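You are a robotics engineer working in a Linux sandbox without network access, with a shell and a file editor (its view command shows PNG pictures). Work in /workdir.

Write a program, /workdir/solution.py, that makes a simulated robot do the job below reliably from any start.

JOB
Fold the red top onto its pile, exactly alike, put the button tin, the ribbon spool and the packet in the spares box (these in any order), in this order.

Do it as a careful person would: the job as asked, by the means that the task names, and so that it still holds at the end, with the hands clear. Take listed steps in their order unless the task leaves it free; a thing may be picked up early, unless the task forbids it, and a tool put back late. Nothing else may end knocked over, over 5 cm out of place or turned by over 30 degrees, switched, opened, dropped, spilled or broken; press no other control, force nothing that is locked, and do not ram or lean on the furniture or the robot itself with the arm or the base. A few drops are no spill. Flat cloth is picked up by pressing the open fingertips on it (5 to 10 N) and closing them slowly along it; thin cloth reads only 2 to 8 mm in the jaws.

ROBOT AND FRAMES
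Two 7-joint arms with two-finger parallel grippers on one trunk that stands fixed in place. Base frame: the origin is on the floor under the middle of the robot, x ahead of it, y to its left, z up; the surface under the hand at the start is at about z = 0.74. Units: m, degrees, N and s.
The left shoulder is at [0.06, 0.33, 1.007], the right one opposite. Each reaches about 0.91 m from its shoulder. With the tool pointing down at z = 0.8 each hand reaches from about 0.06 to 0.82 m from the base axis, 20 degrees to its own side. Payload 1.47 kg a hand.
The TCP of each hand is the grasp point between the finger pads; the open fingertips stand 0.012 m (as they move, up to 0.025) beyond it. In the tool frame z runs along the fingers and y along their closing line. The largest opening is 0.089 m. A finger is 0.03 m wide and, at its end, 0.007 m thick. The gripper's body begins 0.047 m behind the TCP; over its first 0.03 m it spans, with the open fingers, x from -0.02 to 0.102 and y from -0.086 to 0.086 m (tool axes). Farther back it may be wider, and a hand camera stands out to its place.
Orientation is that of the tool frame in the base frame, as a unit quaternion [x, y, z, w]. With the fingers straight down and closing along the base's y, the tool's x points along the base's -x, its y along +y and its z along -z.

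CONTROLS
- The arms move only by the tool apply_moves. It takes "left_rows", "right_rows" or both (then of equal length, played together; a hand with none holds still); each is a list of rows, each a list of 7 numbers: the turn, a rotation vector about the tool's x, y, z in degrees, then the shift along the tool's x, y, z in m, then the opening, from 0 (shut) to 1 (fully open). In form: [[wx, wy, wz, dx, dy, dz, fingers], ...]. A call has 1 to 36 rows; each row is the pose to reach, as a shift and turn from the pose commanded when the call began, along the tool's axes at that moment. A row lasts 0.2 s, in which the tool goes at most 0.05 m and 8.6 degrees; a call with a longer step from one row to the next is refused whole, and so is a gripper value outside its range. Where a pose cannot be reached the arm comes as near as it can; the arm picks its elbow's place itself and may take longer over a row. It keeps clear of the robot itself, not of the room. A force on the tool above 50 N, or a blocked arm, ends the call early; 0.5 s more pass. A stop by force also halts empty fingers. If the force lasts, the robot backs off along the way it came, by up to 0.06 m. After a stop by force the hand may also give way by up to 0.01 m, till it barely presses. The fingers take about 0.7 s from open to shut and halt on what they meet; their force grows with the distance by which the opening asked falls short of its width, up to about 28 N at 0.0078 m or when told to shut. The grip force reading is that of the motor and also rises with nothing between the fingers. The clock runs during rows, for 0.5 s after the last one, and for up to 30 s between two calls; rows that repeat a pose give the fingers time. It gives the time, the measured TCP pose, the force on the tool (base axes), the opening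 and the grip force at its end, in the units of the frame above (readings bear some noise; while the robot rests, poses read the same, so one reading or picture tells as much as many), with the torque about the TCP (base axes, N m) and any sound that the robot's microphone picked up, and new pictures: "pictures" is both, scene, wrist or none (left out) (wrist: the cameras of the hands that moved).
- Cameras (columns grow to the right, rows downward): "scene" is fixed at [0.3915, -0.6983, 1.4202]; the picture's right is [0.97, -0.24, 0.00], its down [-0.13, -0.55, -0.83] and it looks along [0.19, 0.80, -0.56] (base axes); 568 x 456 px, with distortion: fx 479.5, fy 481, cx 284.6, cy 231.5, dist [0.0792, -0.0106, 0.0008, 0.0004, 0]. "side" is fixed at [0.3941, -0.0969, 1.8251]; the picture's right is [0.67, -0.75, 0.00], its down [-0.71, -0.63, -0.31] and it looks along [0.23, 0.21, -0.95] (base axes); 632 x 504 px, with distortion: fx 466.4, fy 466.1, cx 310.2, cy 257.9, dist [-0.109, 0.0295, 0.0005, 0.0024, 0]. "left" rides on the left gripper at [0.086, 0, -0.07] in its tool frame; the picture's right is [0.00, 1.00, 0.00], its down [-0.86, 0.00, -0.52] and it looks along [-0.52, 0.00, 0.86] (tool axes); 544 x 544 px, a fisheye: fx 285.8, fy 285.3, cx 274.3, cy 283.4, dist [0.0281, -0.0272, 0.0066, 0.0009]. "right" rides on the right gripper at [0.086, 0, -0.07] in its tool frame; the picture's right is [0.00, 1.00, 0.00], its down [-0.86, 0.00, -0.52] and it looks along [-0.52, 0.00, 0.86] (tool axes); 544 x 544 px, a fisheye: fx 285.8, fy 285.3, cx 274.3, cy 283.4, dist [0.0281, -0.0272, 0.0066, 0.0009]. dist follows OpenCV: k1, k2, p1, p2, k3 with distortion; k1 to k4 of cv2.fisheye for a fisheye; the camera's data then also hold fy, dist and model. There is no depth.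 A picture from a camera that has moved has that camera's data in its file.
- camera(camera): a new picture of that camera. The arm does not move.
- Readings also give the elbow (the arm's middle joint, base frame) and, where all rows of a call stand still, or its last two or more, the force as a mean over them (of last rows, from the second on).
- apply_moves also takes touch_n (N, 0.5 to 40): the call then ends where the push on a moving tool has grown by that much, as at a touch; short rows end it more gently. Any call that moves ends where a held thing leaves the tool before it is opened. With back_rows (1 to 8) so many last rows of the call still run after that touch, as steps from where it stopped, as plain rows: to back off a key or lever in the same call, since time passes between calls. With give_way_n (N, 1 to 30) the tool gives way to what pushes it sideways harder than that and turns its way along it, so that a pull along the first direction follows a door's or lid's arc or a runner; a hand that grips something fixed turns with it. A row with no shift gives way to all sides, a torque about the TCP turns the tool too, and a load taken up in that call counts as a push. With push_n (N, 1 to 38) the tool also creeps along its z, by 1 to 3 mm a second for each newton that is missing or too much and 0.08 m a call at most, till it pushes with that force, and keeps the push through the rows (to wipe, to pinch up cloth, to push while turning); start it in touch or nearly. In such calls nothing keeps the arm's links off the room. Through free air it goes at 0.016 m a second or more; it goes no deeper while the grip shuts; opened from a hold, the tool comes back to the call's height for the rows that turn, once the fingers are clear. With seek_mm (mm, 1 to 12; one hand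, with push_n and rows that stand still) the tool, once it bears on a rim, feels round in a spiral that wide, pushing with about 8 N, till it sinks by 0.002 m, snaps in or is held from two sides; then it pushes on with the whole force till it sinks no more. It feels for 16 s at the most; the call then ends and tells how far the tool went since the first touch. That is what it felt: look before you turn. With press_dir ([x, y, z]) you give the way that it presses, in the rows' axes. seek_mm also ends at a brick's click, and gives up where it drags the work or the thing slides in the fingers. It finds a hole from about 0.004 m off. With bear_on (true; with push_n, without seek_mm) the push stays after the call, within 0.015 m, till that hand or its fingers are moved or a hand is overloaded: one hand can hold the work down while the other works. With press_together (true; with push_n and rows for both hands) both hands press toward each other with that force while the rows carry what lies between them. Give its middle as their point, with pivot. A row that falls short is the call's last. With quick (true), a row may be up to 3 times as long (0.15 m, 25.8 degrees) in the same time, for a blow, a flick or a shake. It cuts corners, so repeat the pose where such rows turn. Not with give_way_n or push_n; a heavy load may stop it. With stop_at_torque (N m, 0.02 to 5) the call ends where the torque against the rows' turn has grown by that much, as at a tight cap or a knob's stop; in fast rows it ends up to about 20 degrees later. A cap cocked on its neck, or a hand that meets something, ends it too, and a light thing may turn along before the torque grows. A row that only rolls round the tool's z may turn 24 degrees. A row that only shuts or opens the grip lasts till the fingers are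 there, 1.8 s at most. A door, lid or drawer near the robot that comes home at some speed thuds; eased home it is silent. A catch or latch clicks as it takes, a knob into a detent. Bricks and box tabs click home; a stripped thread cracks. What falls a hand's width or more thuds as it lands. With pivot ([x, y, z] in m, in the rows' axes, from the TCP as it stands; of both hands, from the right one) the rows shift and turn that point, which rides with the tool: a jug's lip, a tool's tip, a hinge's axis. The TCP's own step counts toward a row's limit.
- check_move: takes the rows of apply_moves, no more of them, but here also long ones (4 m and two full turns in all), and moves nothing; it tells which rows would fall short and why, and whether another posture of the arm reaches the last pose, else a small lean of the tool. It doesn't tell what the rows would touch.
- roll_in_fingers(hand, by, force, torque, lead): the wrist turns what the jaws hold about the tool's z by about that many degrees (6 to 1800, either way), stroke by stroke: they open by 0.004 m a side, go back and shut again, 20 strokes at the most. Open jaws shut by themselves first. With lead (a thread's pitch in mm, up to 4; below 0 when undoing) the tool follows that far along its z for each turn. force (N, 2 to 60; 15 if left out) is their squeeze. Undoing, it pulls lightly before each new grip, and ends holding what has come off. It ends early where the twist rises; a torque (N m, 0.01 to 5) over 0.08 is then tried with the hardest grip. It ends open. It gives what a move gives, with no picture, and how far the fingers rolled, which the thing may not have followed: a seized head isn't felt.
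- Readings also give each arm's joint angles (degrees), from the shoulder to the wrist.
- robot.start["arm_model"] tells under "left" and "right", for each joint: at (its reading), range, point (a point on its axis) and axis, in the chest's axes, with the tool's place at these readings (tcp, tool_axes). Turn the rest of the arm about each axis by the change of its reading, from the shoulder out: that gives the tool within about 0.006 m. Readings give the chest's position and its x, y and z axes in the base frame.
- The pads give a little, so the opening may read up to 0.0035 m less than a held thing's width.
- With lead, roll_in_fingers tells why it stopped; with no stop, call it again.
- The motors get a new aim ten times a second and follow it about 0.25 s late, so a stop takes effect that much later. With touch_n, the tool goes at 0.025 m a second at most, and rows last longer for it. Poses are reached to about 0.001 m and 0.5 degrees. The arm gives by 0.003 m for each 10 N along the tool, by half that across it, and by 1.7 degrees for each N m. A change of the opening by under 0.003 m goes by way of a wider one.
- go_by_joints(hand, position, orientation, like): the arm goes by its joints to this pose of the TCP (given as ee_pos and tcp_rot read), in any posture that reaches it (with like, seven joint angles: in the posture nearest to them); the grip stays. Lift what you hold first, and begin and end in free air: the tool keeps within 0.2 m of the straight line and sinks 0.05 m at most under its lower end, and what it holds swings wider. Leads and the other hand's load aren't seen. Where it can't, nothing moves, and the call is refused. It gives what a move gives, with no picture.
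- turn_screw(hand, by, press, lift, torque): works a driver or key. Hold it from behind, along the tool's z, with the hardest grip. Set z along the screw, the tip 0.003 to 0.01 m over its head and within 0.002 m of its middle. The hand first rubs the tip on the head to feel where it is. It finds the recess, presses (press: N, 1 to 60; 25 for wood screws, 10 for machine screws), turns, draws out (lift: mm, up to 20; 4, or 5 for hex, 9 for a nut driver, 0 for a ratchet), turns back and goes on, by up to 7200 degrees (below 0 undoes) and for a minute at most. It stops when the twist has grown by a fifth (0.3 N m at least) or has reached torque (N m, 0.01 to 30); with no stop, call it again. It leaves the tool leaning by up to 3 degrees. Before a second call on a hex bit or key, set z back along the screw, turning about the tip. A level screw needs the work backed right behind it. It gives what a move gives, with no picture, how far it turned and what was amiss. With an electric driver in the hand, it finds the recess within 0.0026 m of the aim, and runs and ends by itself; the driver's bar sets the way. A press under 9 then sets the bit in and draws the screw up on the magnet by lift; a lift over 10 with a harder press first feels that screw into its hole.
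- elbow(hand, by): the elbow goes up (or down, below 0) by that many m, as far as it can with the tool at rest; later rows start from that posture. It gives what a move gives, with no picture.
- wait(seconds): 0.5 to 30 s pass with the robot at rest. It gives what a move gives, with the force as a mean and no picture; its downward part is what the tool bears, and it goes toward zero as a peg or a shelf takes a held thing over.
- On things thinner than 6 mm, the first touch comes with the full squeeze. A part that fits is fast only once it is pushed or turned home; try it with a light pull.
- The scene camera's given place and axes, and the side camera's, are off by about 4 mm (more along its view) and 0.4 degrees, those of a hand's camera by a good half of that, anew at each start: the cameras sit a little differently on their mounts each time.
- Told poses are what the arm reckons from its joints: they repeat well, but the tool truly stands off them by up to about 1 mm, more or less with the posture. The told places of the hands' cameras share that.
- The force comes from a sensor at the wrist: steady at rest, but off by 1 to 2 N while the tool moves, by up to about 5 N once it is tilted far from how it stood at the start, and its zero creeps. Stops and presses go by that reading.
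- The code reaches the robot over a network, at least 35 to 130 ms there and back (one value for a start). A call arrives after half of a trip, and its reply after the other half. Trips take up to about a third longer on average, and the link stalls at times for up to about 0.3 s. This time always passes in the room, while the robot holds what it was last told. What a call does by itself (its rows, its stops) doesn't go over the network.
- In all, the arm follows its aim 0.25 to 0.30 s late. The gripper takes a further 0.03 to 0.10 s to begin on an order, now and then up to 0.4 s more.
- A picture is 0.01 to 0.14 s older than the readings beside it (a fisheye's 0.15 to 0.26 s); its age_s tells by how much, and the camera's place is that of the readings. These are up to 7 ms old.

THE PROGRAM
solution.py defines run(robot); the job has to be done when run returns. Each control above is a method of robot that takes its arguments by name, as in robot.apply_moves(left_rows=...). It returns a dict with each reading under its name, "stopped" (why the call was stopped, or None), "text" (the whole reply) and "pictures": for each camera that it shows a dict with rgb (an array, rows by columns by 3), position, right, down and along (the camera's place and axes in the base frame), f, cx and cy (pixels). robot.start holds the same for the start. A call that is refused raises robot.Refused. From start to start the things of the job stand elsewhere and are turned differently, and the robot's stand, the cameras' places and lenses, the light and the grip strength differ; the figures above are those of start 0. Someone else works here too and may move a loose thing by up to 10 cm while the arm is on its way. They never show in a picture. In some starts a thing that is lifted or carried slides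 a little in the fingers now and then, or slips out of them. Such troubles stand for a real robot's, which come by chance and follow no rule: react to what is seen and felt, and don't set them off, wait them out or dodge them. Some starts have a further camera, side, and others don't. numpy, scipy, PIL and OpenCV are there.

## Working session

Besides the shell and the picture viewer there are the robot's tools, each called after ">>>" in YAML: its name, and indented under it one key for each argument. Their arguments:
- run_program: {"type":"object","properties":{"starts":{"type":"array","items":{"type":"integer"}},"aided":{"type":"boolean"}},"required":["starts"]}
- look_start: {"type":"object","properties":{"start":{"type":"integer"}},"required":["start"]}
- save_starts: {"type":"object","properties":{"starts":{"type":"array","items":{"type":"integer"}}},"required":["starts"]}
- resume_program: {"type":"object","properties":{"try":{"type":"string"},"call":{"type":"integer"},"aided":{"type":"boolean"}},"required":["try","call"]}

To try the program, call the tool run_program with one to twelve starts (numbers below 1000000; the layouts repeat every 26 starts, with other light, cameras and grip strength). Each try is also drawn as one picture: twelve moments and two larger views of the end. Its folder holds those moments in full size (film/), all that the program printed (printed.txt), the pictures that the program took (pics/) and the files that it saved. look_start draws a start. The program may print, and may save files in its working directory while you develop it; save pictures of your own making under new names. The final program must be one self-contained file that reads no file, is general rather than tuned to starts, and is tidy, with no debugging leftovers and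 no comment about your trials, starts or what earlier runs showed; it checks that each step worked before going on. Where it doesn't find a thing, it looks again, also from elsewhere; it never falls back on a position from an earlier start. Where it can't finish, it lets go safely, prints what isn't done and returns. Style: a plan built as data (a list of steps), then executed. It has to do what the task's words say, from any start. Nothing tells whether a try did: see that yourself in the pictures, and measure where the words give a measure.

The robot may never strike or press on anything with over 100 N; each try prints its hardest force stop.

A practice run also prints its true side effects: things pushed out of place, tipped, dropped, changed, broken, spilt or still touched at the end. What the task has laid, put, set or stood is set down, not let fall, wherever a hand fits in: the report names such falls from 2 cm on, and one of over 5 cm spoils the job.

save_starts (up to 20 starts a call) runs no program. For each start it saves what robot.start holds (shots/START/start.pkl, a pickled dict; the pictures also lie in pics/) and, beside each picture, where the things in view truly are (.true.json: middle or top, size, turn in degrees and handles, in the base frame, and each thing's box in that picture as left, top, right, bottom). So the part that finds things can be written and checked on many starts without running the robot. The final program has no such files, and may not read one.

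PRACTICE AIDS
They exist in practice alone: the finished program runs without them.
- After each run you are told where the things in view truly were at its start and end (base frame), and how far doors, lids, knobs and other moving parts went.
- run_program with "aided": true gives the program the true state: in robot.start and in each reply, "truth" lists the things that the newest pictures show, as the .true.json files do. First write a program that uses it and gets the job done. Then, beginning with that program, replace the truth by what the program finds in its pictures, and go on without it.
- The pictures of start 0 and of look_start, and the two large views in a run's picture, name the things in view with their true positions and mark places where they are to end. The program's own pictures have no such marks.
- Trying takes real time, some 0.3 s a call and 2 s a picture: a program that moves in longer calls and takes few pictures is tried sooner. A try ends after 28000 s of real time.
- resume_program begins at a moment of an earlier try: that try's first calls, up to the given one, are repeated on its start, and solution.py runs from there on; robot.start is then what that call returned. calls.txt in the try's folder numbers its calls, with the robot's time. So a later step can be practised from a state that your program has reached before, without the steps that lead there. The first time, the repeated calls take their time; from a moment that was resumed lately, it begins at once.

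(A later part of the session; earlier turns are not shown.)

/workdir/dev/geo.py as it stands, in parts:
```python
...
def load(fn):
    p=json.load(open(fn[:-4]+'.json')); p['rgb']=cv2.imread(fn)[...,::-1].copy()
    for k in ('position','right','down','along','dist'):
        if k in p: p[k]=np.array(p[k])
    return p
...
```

View /workdir/dev/a.png

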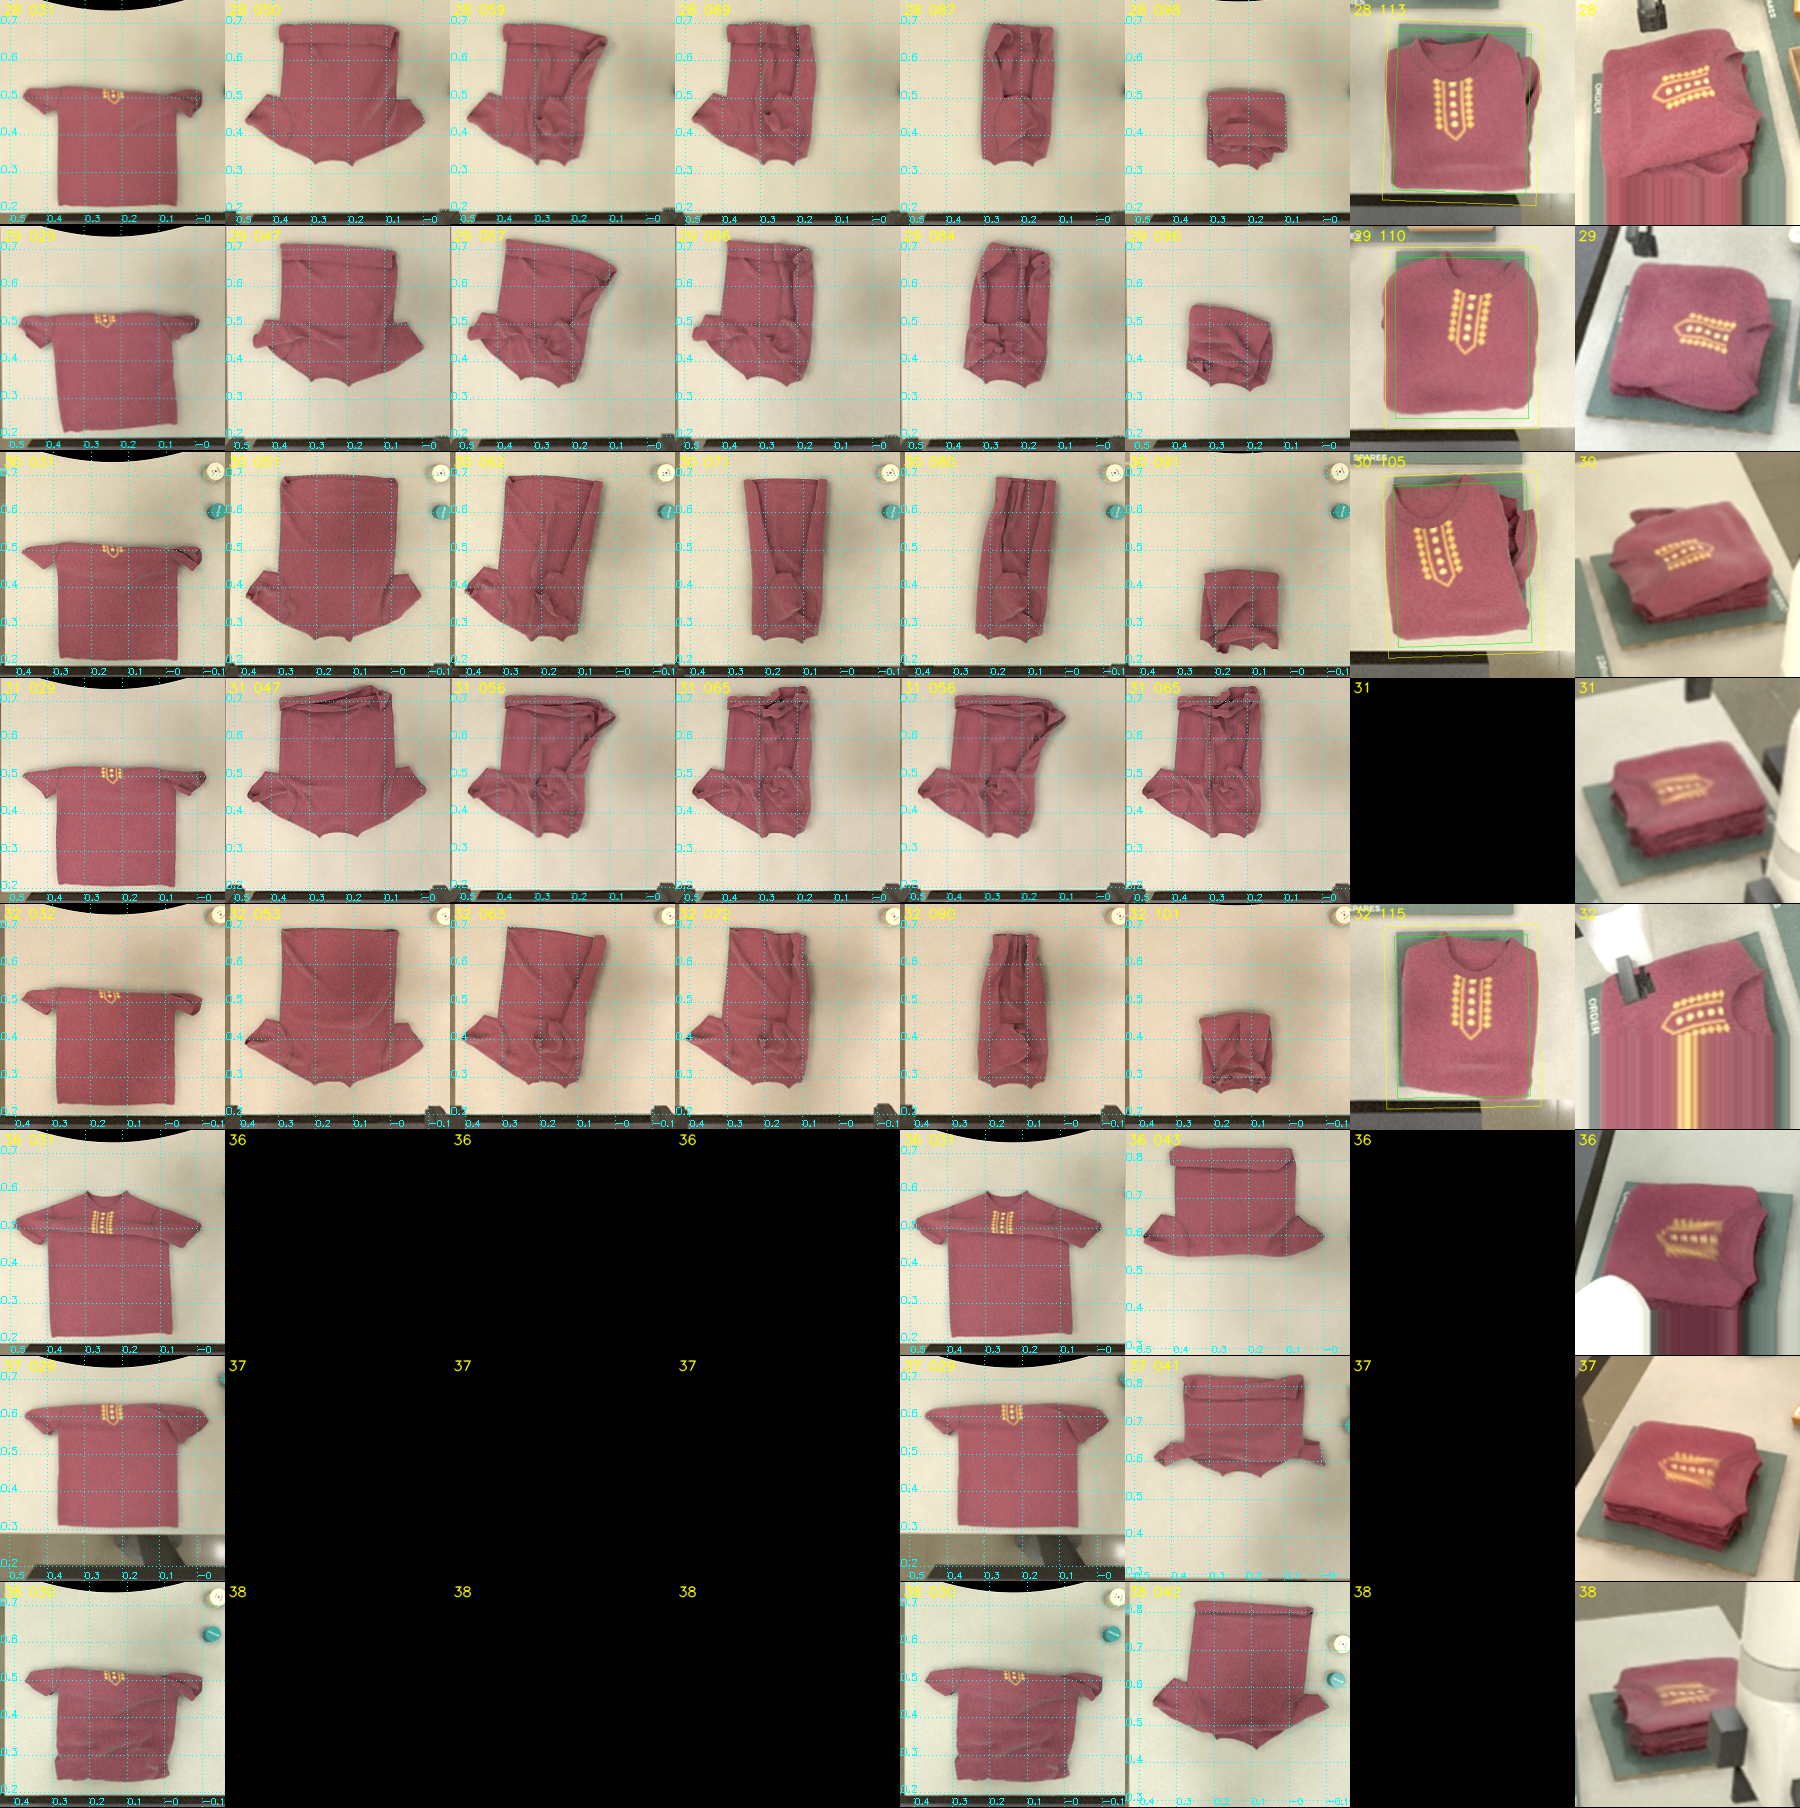

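```bash
cd /workdir/dev; cat geo.py; python - <<'E'
import json,glob,numpy as np
for s in range(26):
    T={}
    for f in glob.glob(f'/workdir/shots/{s}/pics/*.true.json'):
        d=json.load(open(f)); d=d['things'] if isinstance(d,dict) else d
        for t in d: T[t['name']]=t
    if s==0: print({k:list(v.keys()) for k,v in T.items()})
    print(s,' '.join(f"{k[:9].replace(' ','_')}({(t.get('centre') or t.get('middle') or t.get('top') or [0,0])[0]*100:.0f},{(t.get('centre') or t.get('middle') or t.get('top') or [0,0])[1]*100:.0f})" for k,t in sorted(T.items())))
E
```

```text
import numpy as np, cv2, json, pickle, glob
def project(pic, P):
    P=np.asarray(P,float); d=P-np.asarray(pic['position'])
    x=d@np.asarray(pic['right']); y=d@np.asarray(pic['down']); z=d@np.asarray(pic['along'])
    k=np.asarray(pic.get('dist',np.zeros(5))); fy=pic.get('fy',pic['f'])
    if pic.get('model')=='fisheye':
        r=np.hypot(x,y)+1e-12; t=np.arctan2(r,z); t2=t*t
        td=t*(1+t2*(k[0]+t2*(k[1]+t2*(k[2]+t2*k[3]))))
        u,v=td*x/r,td*y/r; ok=t<1.2
    else:
        ok=z>0.05; z=np.where(ok,z,1); a,b=x/z,y/z; r2=a*a+b*b; ok&=r2<1.2
        g=1+r2*(k[0]+r2*(k[1]+r2*k[4]))
        u=a*g+2*k[2]*a*b+k[3]*(r2+2*a*a); v=b*g+k[2]*(r2+2*b*b)+2*k[3]*a*b
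    return np.stack([np.where(ok,pic['f']*u+pic['cx'],-9),np.where(ok,fy*v+pic['cy'],-9)],-1)
def ortho(pic,z=0.74,x0=0.0,x1=1.1,y0=-0.9,y1=0.9,res=0.003):
    X,Y=np.meshgrid(np.arange(x1,x0,-res),np.arange(y1,y0,-res),indexing='ij')
    uv=project(pic,np.stack([X,Y,np.full_like(X,z)],-1)).astype(np.float32)
    return cv2.remap(pic['rgb'],uv[...,0],uv[...,1],cv2.INTER_CUBIC)
def load(fn):
    p=json.load(open(fn[:-4]+'.json')); p['rgb']=cv2.imread(fn)[...,::-1].copy()
    for k in ('position','right','down','along','dist'):
        if k in p: p[k]=np.array(p[k])
    return p
def truth(s):
    T={}
    for f in sorted(glob.glob(f'/workdir/shots/{s}/pics/*.true.json')):
        for t in json.load(open(f))['things']:
            T[(t['name'],str(t.get('centre')))]=t
    return list(T.values())
def start(s): return pickle.load(open(f'/workdir/shots/{s}/start.pkl','rb'))
def grid(im,x1,y1,res,step=0.1):
    im=np.ascontiguousarray(im)
    for x in np.arange(-1,1.5,step):
        r=int(round((x1-x)/res))
        if 0<=r<im.shape[0]: im[r,::4]=(255,255,0); cv2.putText(im,'%.2g'%round(x,2),(0,r),0,0.35,(255,255,0))
    for y in np.arange(-1,1.5,step):
        c=int(round((y1-y)/res))
        if 0<=c<im.shape[1]: im[::4,c]=(255,255,0); cv2.putText(im,'%.2g'%round(y,2),(c,im.shape[0]-3),0,0.3,(255,255,0))
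    return im
def things(s):
    L=truth(s%26); T={t['name']:t for t in L if 'centre' in t}
    for t in L:
        if t['name']=='spares box' and 'top' in t and 'spares box' not in T: T['spares box']=dict(centre=[*t['top'][:2],t['top'][2]+0.013],size=[.14,.14,.035],yaw=t['yaw'],tilt=0)
    return T
{'red top': ['name', 'centre', 'corners', 'top_z', 'own_corners', 'lies_open', 'neck', 'box'], 'button tin': ['name', 'centre', 'size', 'yaw', 'tilt', 'foot_top_z', 'box'], 'spares box': ['name', 'top', 'size', 'yaw'], 'ribbon spool': ['name', 'centre', 'size', 'yaw', 'tilt', 'foot_top_z', 'box'], 'packet': ['name', 'centre', 'size', 'yaw', 'tilt', 'foot_top_z', 'box'], 'folded red top': ['name', 'centre', 'size', 'yaw', 'tilt', 'foot_top_z', 'box'], 'order board': ['name', 'centre', 'size', 'yaw', 'tilt', 'foot_top_z', 'box'], 'spares board': ['name', 'centre', 'size', 'yaw', 'tilt', 'foot_top_z', 'box']}
0 button_ti(64,1) folded_re(36,-32) order_boa(36,-32) packet(55,-22) red_top(37,9) ribbon_sp(55,-9) spares_bo(61,-26) spares_bo(69,-23)
1 button_ti(62,-23) folded_re(35,-28) order_boa(35,-27) packet(54,-8) red_top(40,18) ribbon_sp(62,-4) spares_bo(61,-26) spares_bo(61,-34)
2 button_ti(51,-10) folded_re(35,-36) order_boa(35,-35) packet(60,-17) red_top(40,16) ribbon_sp(68,-19) spares_bo(61,-34)
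3 button_ti(67,-22) folded_re(37,-36) order_boa(37,-36) packet(58,-21) red_top(40,5) ribbon_sp(52,-12) spares_bo(61,-34)
4 button_ti(60,-13) folded_re(37,-41) order_boa(36,-41) packet(67,-25) red_top(48,-0) ribbon_sp(70,-12) spares_bo(61,-36) spares_bo(66,-41)
5 button_ti(55,-12) folded_re(35,-35) order_boa(35,-34) packet(74,-17) red_top(40,8) ribbon_sp(60,-24) spares_bo(62,-28) spares_bo(63,-36)
6 button_ti(62,-28) folded_re(36,-43) order_boa(36,-42) packet(76,-27) red_top(42,4) ribbon_sp(72,-14) spares_bo(61,-36) spares_bo(66,-40)
7 button_ti(76,-21) folded_re(36,-36) packet(76,3) red_top(42,9) ribbon_sp(59,-16) spares_bo(62,-35)
8 button_ti(75,-7) folded_re(36,-20) packet(74,14) red_top(41,18) ribbon_sp(60,2) spares_bo(61,-24)
9 button_ti(62,5) folded_re(35,-36) order_boa(35,-36) packet(53,-10) red_top(47,5) ribbon_sp(70,-16) spares_bo(61,-26) spares_bo(64,-30)
10 button_ti(76,-26) folded_re(36,-34) order_boa(36,-33) packet(58,-10) red_top(39,6) ribbon_sp(75,-16) spares_bo(60,-26)
11 button_ti(70,-8) folded_re(48,-30) packet(62,-10) red_top(49,16) ribbon_sp(75,-17) spares_bo(74,-32)
12 button_ti(62,-12) folded_re(35,-43) order_boa(35,-43) packet(66,-33) red_top(40,-5) ribbon_sp(71,-14) spares_bo(63,-38) spares_bo(62,-46)
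13 button_ti(63,-9) folded_re(35,-29) packet(70,1) red_top(49,17) ribbon_sp(76,-14) spares_bo(61,-30)
14 button_ti(57,-21) folded_re(36,-40) order_boa(36,-40) packet(76,-22) red_top(42,10) ribbon_sp(60,-8) spares_bo(63,-40)
15 button_ti(76,-27) folded_re(41,-39) packet(61,-21) red_top(42,-5) ribbon_sp(73,-15) spares_bo(66,-44)
16 button_ti(75,-14) folded_re(36,-25) order_boa(36,-25) packet(66,2) red_top(38,10) ribbon_sp(66,-13) spares_bo(61,-27) spares_bo(66,-32)
17 button_ti(74,-28) folded_re(36,-36) order_boa(36,-35) packet(66,-27) red_top(41,-0) ribbon_sp(69,-7) spares_bo(61,-31) spares_bo(61,-39)
18 button_ti(76,-12) folded_re(35,-31) order_boa(35,-31) packet(66,-4) red_top(47,10) ribbon_sp(49,-2) spares_bo(59,-27)
19 button_ti(66,-10) folded_re(37,-33) packet(65,-21) red_top(40,15) ribbon_sp(76,-20) spares_bo(61,-33)
20 button_ti(70,-4) folded_re(36,-31) order_boa(36,-30) packet(58,-2) red_top(45,17) ribbon_sp(65,-16) spares_bo(64,-20) spares_bo(63,-28)
21 button_ti(63,-7) folded_re(35,-37) order_boa(35,-36) packet(69,2) red_top(42,15) ribbon_sp(49,-4) spares_bo(70,-28) spares_bo(69,-36)
22 button_ti(59,12) folded_re(35,-25) packet(50,-4) red_top(39,24) ribbon_sp(74,-7) spares_bo(61,-26)
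23 button_ti(75,-9) folded_re(35,-35) order_boa(35,-35) packet(60,-21) red_top(42,7) ribbon_sp(70,5) spares_bo(61,-26) spares_bo(61,-34)
24 button_ti(74,-16) packet(53,-1) red_top(38,24) ribbon_sp(63,-2) spares_bo(61,-24)
25 button_ti(68,6) folded_re(35,-32) order_boa(35,-32) packet(56,-8) red_top(40,9) ribbon_sp(75,-15) spares_bo(61,-25) spares_bo(61,-33)
```

```bash
cd /workdir/dev; cat old/e16.py; python dig.py 022 | cut -c1-40; for s in 28 30 32 38 36; do echo $s; grep -E "taut|yoke|flat|shut|release" ../runs/021_start$s/log.txt | head -7 | cut -c1-200; done; W=225 python show.py 021 0,1 33,40,41,45,28,29,30,31,32,38,36,37
```

```text
def LAY(x0,drag=0.0): return [(x0-0.02,0.36),(x0-0.02,0.32),(x0+0.06,0.25),(x0+0.19,0.11),(x0+0.265+drag,0.035),(x0+0.29+drag,0.008)]
V.update(hang=0.42,edge=0.085,down=0.0,seam=0.1,fold=0.2,gather=0.064,lay=LAY(0.01,0.01),lsweep=0.025,press=0.105,pbite=0.022,pspeed=0.1,push=4,
  mode='across',apart=0.125,bite=0.016,drag=-0.03,widen=0,yaw=0,low=0.008,way=90,sweep=0.005)
AB=dict(mode='abreast',bite=0.028,drag=0.03,way=0,sweep=0.04)
DI=dict(mode='diag',bite=0.028,apart=0.128,drag=0.03,way=45,sweep=0.03)
VAR={28:{},29:dict(bite=0.006,widen=0.006,lsweep=0.04),30:dict(AB),31:dict(yaw=-90,way=0,drag=0.03,sweep=0.02,push=6),32:dict(AB,bite=0.018,press=0.12),36:dict(DI,press=0.14),45:dict(DI,yaw=-90,lsweep=0.015),38:dict(AB,yaw=-90,way=90,apart=0.135,sweep=0.02),
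 40:dict(DI,yaw=90,push=3),37:{},41:dict(yaw=90,way=0,drag=0.03,sweep=0.02,pspeed=0.15),33:dict(AB,apart=0.1,bite=0.022,low=0.03,sweep=0.02)}
def main(robot):
    s=which(robot); V.update(VAR[s]); log(s,VAR[s])
    A=Arms(robot); T=Table(A); J=Top(A,T)
    J.survey()
    if s in(50,): T.clear(J.needs)
    try:
        J.spread(); J.turn_over(); J.draw_near(); J.fold_side(-1); J.fold_side(1); J.halve(); J.stack()
    except Exception:
        log(traceback.format_exc()[-300:]); A.move({h:pose(grip=0.5) for h in HANDS}); A.rise(1.0)
28 yoke -2,-90 a220 d221 | a-2 c0 R92,92
29 yoke 0,-75 a226 d227 | a-2 c0 R100,10
30 yoke 5,-90 a135 d136 | a0 c-1 R92,86,
31 yoke 13,-87 a225 d226 | a-1 c1 R102,1
32 yoke -9,-99 a132 d133 | a0 c0 R87,87,
36 yoke 4,-103 a225 d225 | a-2 c0 R91,89
37 yoke 37,-103 | a0 c0 R125,125,141,149
38 yoke 11,-94 a136 d136 | a-1 c0 R98,99
40 yoke 4,-82 a182 d183 | a2 c0 R86,92,1
41 yoke 3,-104 a135 d135 | a-0 c-1 R88,9
43 yoke 12,-76 a182 d182 | a1 c0 R95,95,
45 yoke 8,-104 | a-0 c0 R98,102,108,134,
28
[shut] 25/88 l:[0.319,0.141,0.748] y151 l[17,-10] Fz8 w3.6 j-86 r:[0.493,0.194,0.748] y114 l[-8,18] Fz6 w3.2 j17
[taut] 31/195 l:[0.42,0.456,1.14] y60 l[0,0] Fz-0 w3.2 j-37 r:[0.42,-0.006,1.14] y220 l[0,0] Fz-0 w2.8 j30 0.231 4.4
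[release] 36/274 l:[0.5,0.452,0.748] y60 l[0,0] Fz2 w3.2 j-86 r:[0.5,-0.002,0.748] y220 l[0,0] Fz6 w2.8 j23
[flat] 45/320 [0.525, 0.214] 180.48 0.315 0.157
[shut] 53/355 l:[0.229,0.337,0.746] y180 l[-15,0] Fz5 w2.8 j-2 r:[0.232,0.087,0.746] y180 l[-15,0] Fz6 w3.2 j3
[release] 58/441 l:[0.787,0.341,0.748] y180 l[6,0] Fz11 w2.8 j-2 r:[0.791,0.091,0.748] y180 l[33,19] Fz9 w3.2 j-5
[flat] 67/512 [0.466, 0.199] -0.236 0.364
30
[shut] 27/96 l:[0.405,-0.046,0.748] y164 l[20,-5] Fz6 w3.3 j20 r:[0.562,0.046,0.747] y128 l[-12,16] Fz5 w3.0 j11
[taut] 33/200 l:[0.42,0.373,1.14] y60 l[0,0] Fz0 w3.3 j-27 r:[0.42,-0.089,1.14] y220 l[0,0] Fz-0 w3.0 j19 0.231 3.7
[release] 37/280 l:[0.497,0.369,0.748] y60 l[0,0] Fz3 w3.0 j-36 r:[0.497,-0.085,0.748] y220 l[0,0] Fz3 w3.0 j19
[flat] 48/335 [0.517, 0.133] 181.023 0.311 0.157
[shut] 58/377 l:[0.234,0.238,0.747] y231 l[-13,-15] Fz8 w4.1 j24 r:[0.24,0.004,0.746] y91 l[0,12] Fz5 w3.3 j33
[release] 63/462 l:[0.825,0.263,0.748] y271 l[16,-1] Fz9 w4.1 j24 r:[0.825,0.013,0.748] y91 l[33,15] Fz7 w3.3 j8
[flat] 72/545 [0.468, 0.14] 0.0 0.43
32
[shut] 26/104 l:[0.352,0.016,0.748] y157 l[19,-8] Fz6 w4.6 j36 r:[0.515,0.081,0.747] y121 l[-10,17] Fz5 w2.7 j15
[taut] 32/238 l:[0.42,0.377,1.14] y60 l[0,0] Fz-0 w3.4 j-36 r:[0.42,-0.099,1.14] y220 l[0,0] Fz-1 w2.7 j20 0.238 5.0
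[release] 37/314 l:[0.506,0.373,0.748] y60 l[0,0] Fz2 w3.4 j-47 r:[0.506,-0.095,0.748] y220 l[0,0] Fz1 w2.7 j21
[flat] 47/354 [0.533, 0.134] 180.545 0.307 0.157
[shut] 57/398 l:[0.248,0.25,0.749] y250 l[-9,-26] Fz9 w2.7 j16 r:[0.248,0.01,0.745] y90 l[0,12] Fz7 w2.7 j33
[release] 62/502 l:[0.827,0.262,0.748] y271 l[16,-1] Fz0 w2.7 j22 r:[0.828,0.012,0.748] y91 l[33,15] Fz7 w2.7 j10
[flat] 73/584 [0.474, 0.123] 2.691 0.415
38
[shut] 26/89 l:[0.323,-0.086,0.747] y163 l[19,-6] Fz5 w4.0 j34 r:[0.48,-0.005,0.749] y126 l[-12,16] Fz5 w3.1 j15
[taut] 31/207 l:[0.42,0.363,1.14] y60 l[0,0] Fz-0 w3.7 j-31 r:[0.42,-0.085,1.14] y220 l[0,0] Fz-0 w3.1 j21 0.224 13.0
[release] 37/322 l:[0.5,0.359,0.748] y60 l[0,0] Fz3 w3.1 j-42 r:[0.5,-0.081,0.748] y220 l[0,0] Fz4 w2.8 j21
[flat] 47/367 [0.523, 0.128] 177.24 0.291 0.157
[shut] 57/406 l:[0.263,0.271,0.748] y257 l[-6,-25] Fz14 w2.8 j16 r:[0.265,0.006,0.746] y87 l[1,12] Fz8 w1.9 j31
[release] 62/496 l:[0.81,0.249,0.748] y177 l[12,-1] Fz4 w3.1 j22 r:[0.811,-0.021,0.748] y177 l[26,11] Fz9 w2.5 j15
[flat] 70/575 [0.444, 0.136] -6.583 0.385
36
[shut] 23/91 l:[0.333,-0.003,0.748] y174 l[20,-3] Fz5 w4.1 j50 r:[0.475,0.111,0.747] y137 l[-14,14] Fz6 w3.1 j15
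[taut] 31/239 l:[0.42,0.47,1.14] y60 l[0,0] Fz-0 w3.6 j-49 r:[0.42,-0.02,1.14] y220 l[0,0] Fz-0 w3.1 j24 0.245 7.0
[release] 35/316 l:[0.5,0.466,0.748] y60 l[0,0] Fz1 w3.6 j-117 r:[0.5,-0.016,0.748] y220 l[0,0] Fz4 w3.1 j19
[flat] 45/359 [0.596, 0.242] 181.855 0.383 0.159
[shut] 54/414 l:[0.24,0.358,0.746] y227 l[-10,-11] Fz6 w3.1 j17 r:[0.25,0.107,0.746] y137 l[-11,11] Fz6 w3.6 j-10
[release] 59/526 l:[0.761,0.376,0.748] y227 l[2,0] Fz11 w3.1 j16 r:[0.772,0.12,0.748] y137 l[32,20] Fz8 w3.1 j-14
[flat] 66/591 [0.546, 0.232] 1.427 0.287
```

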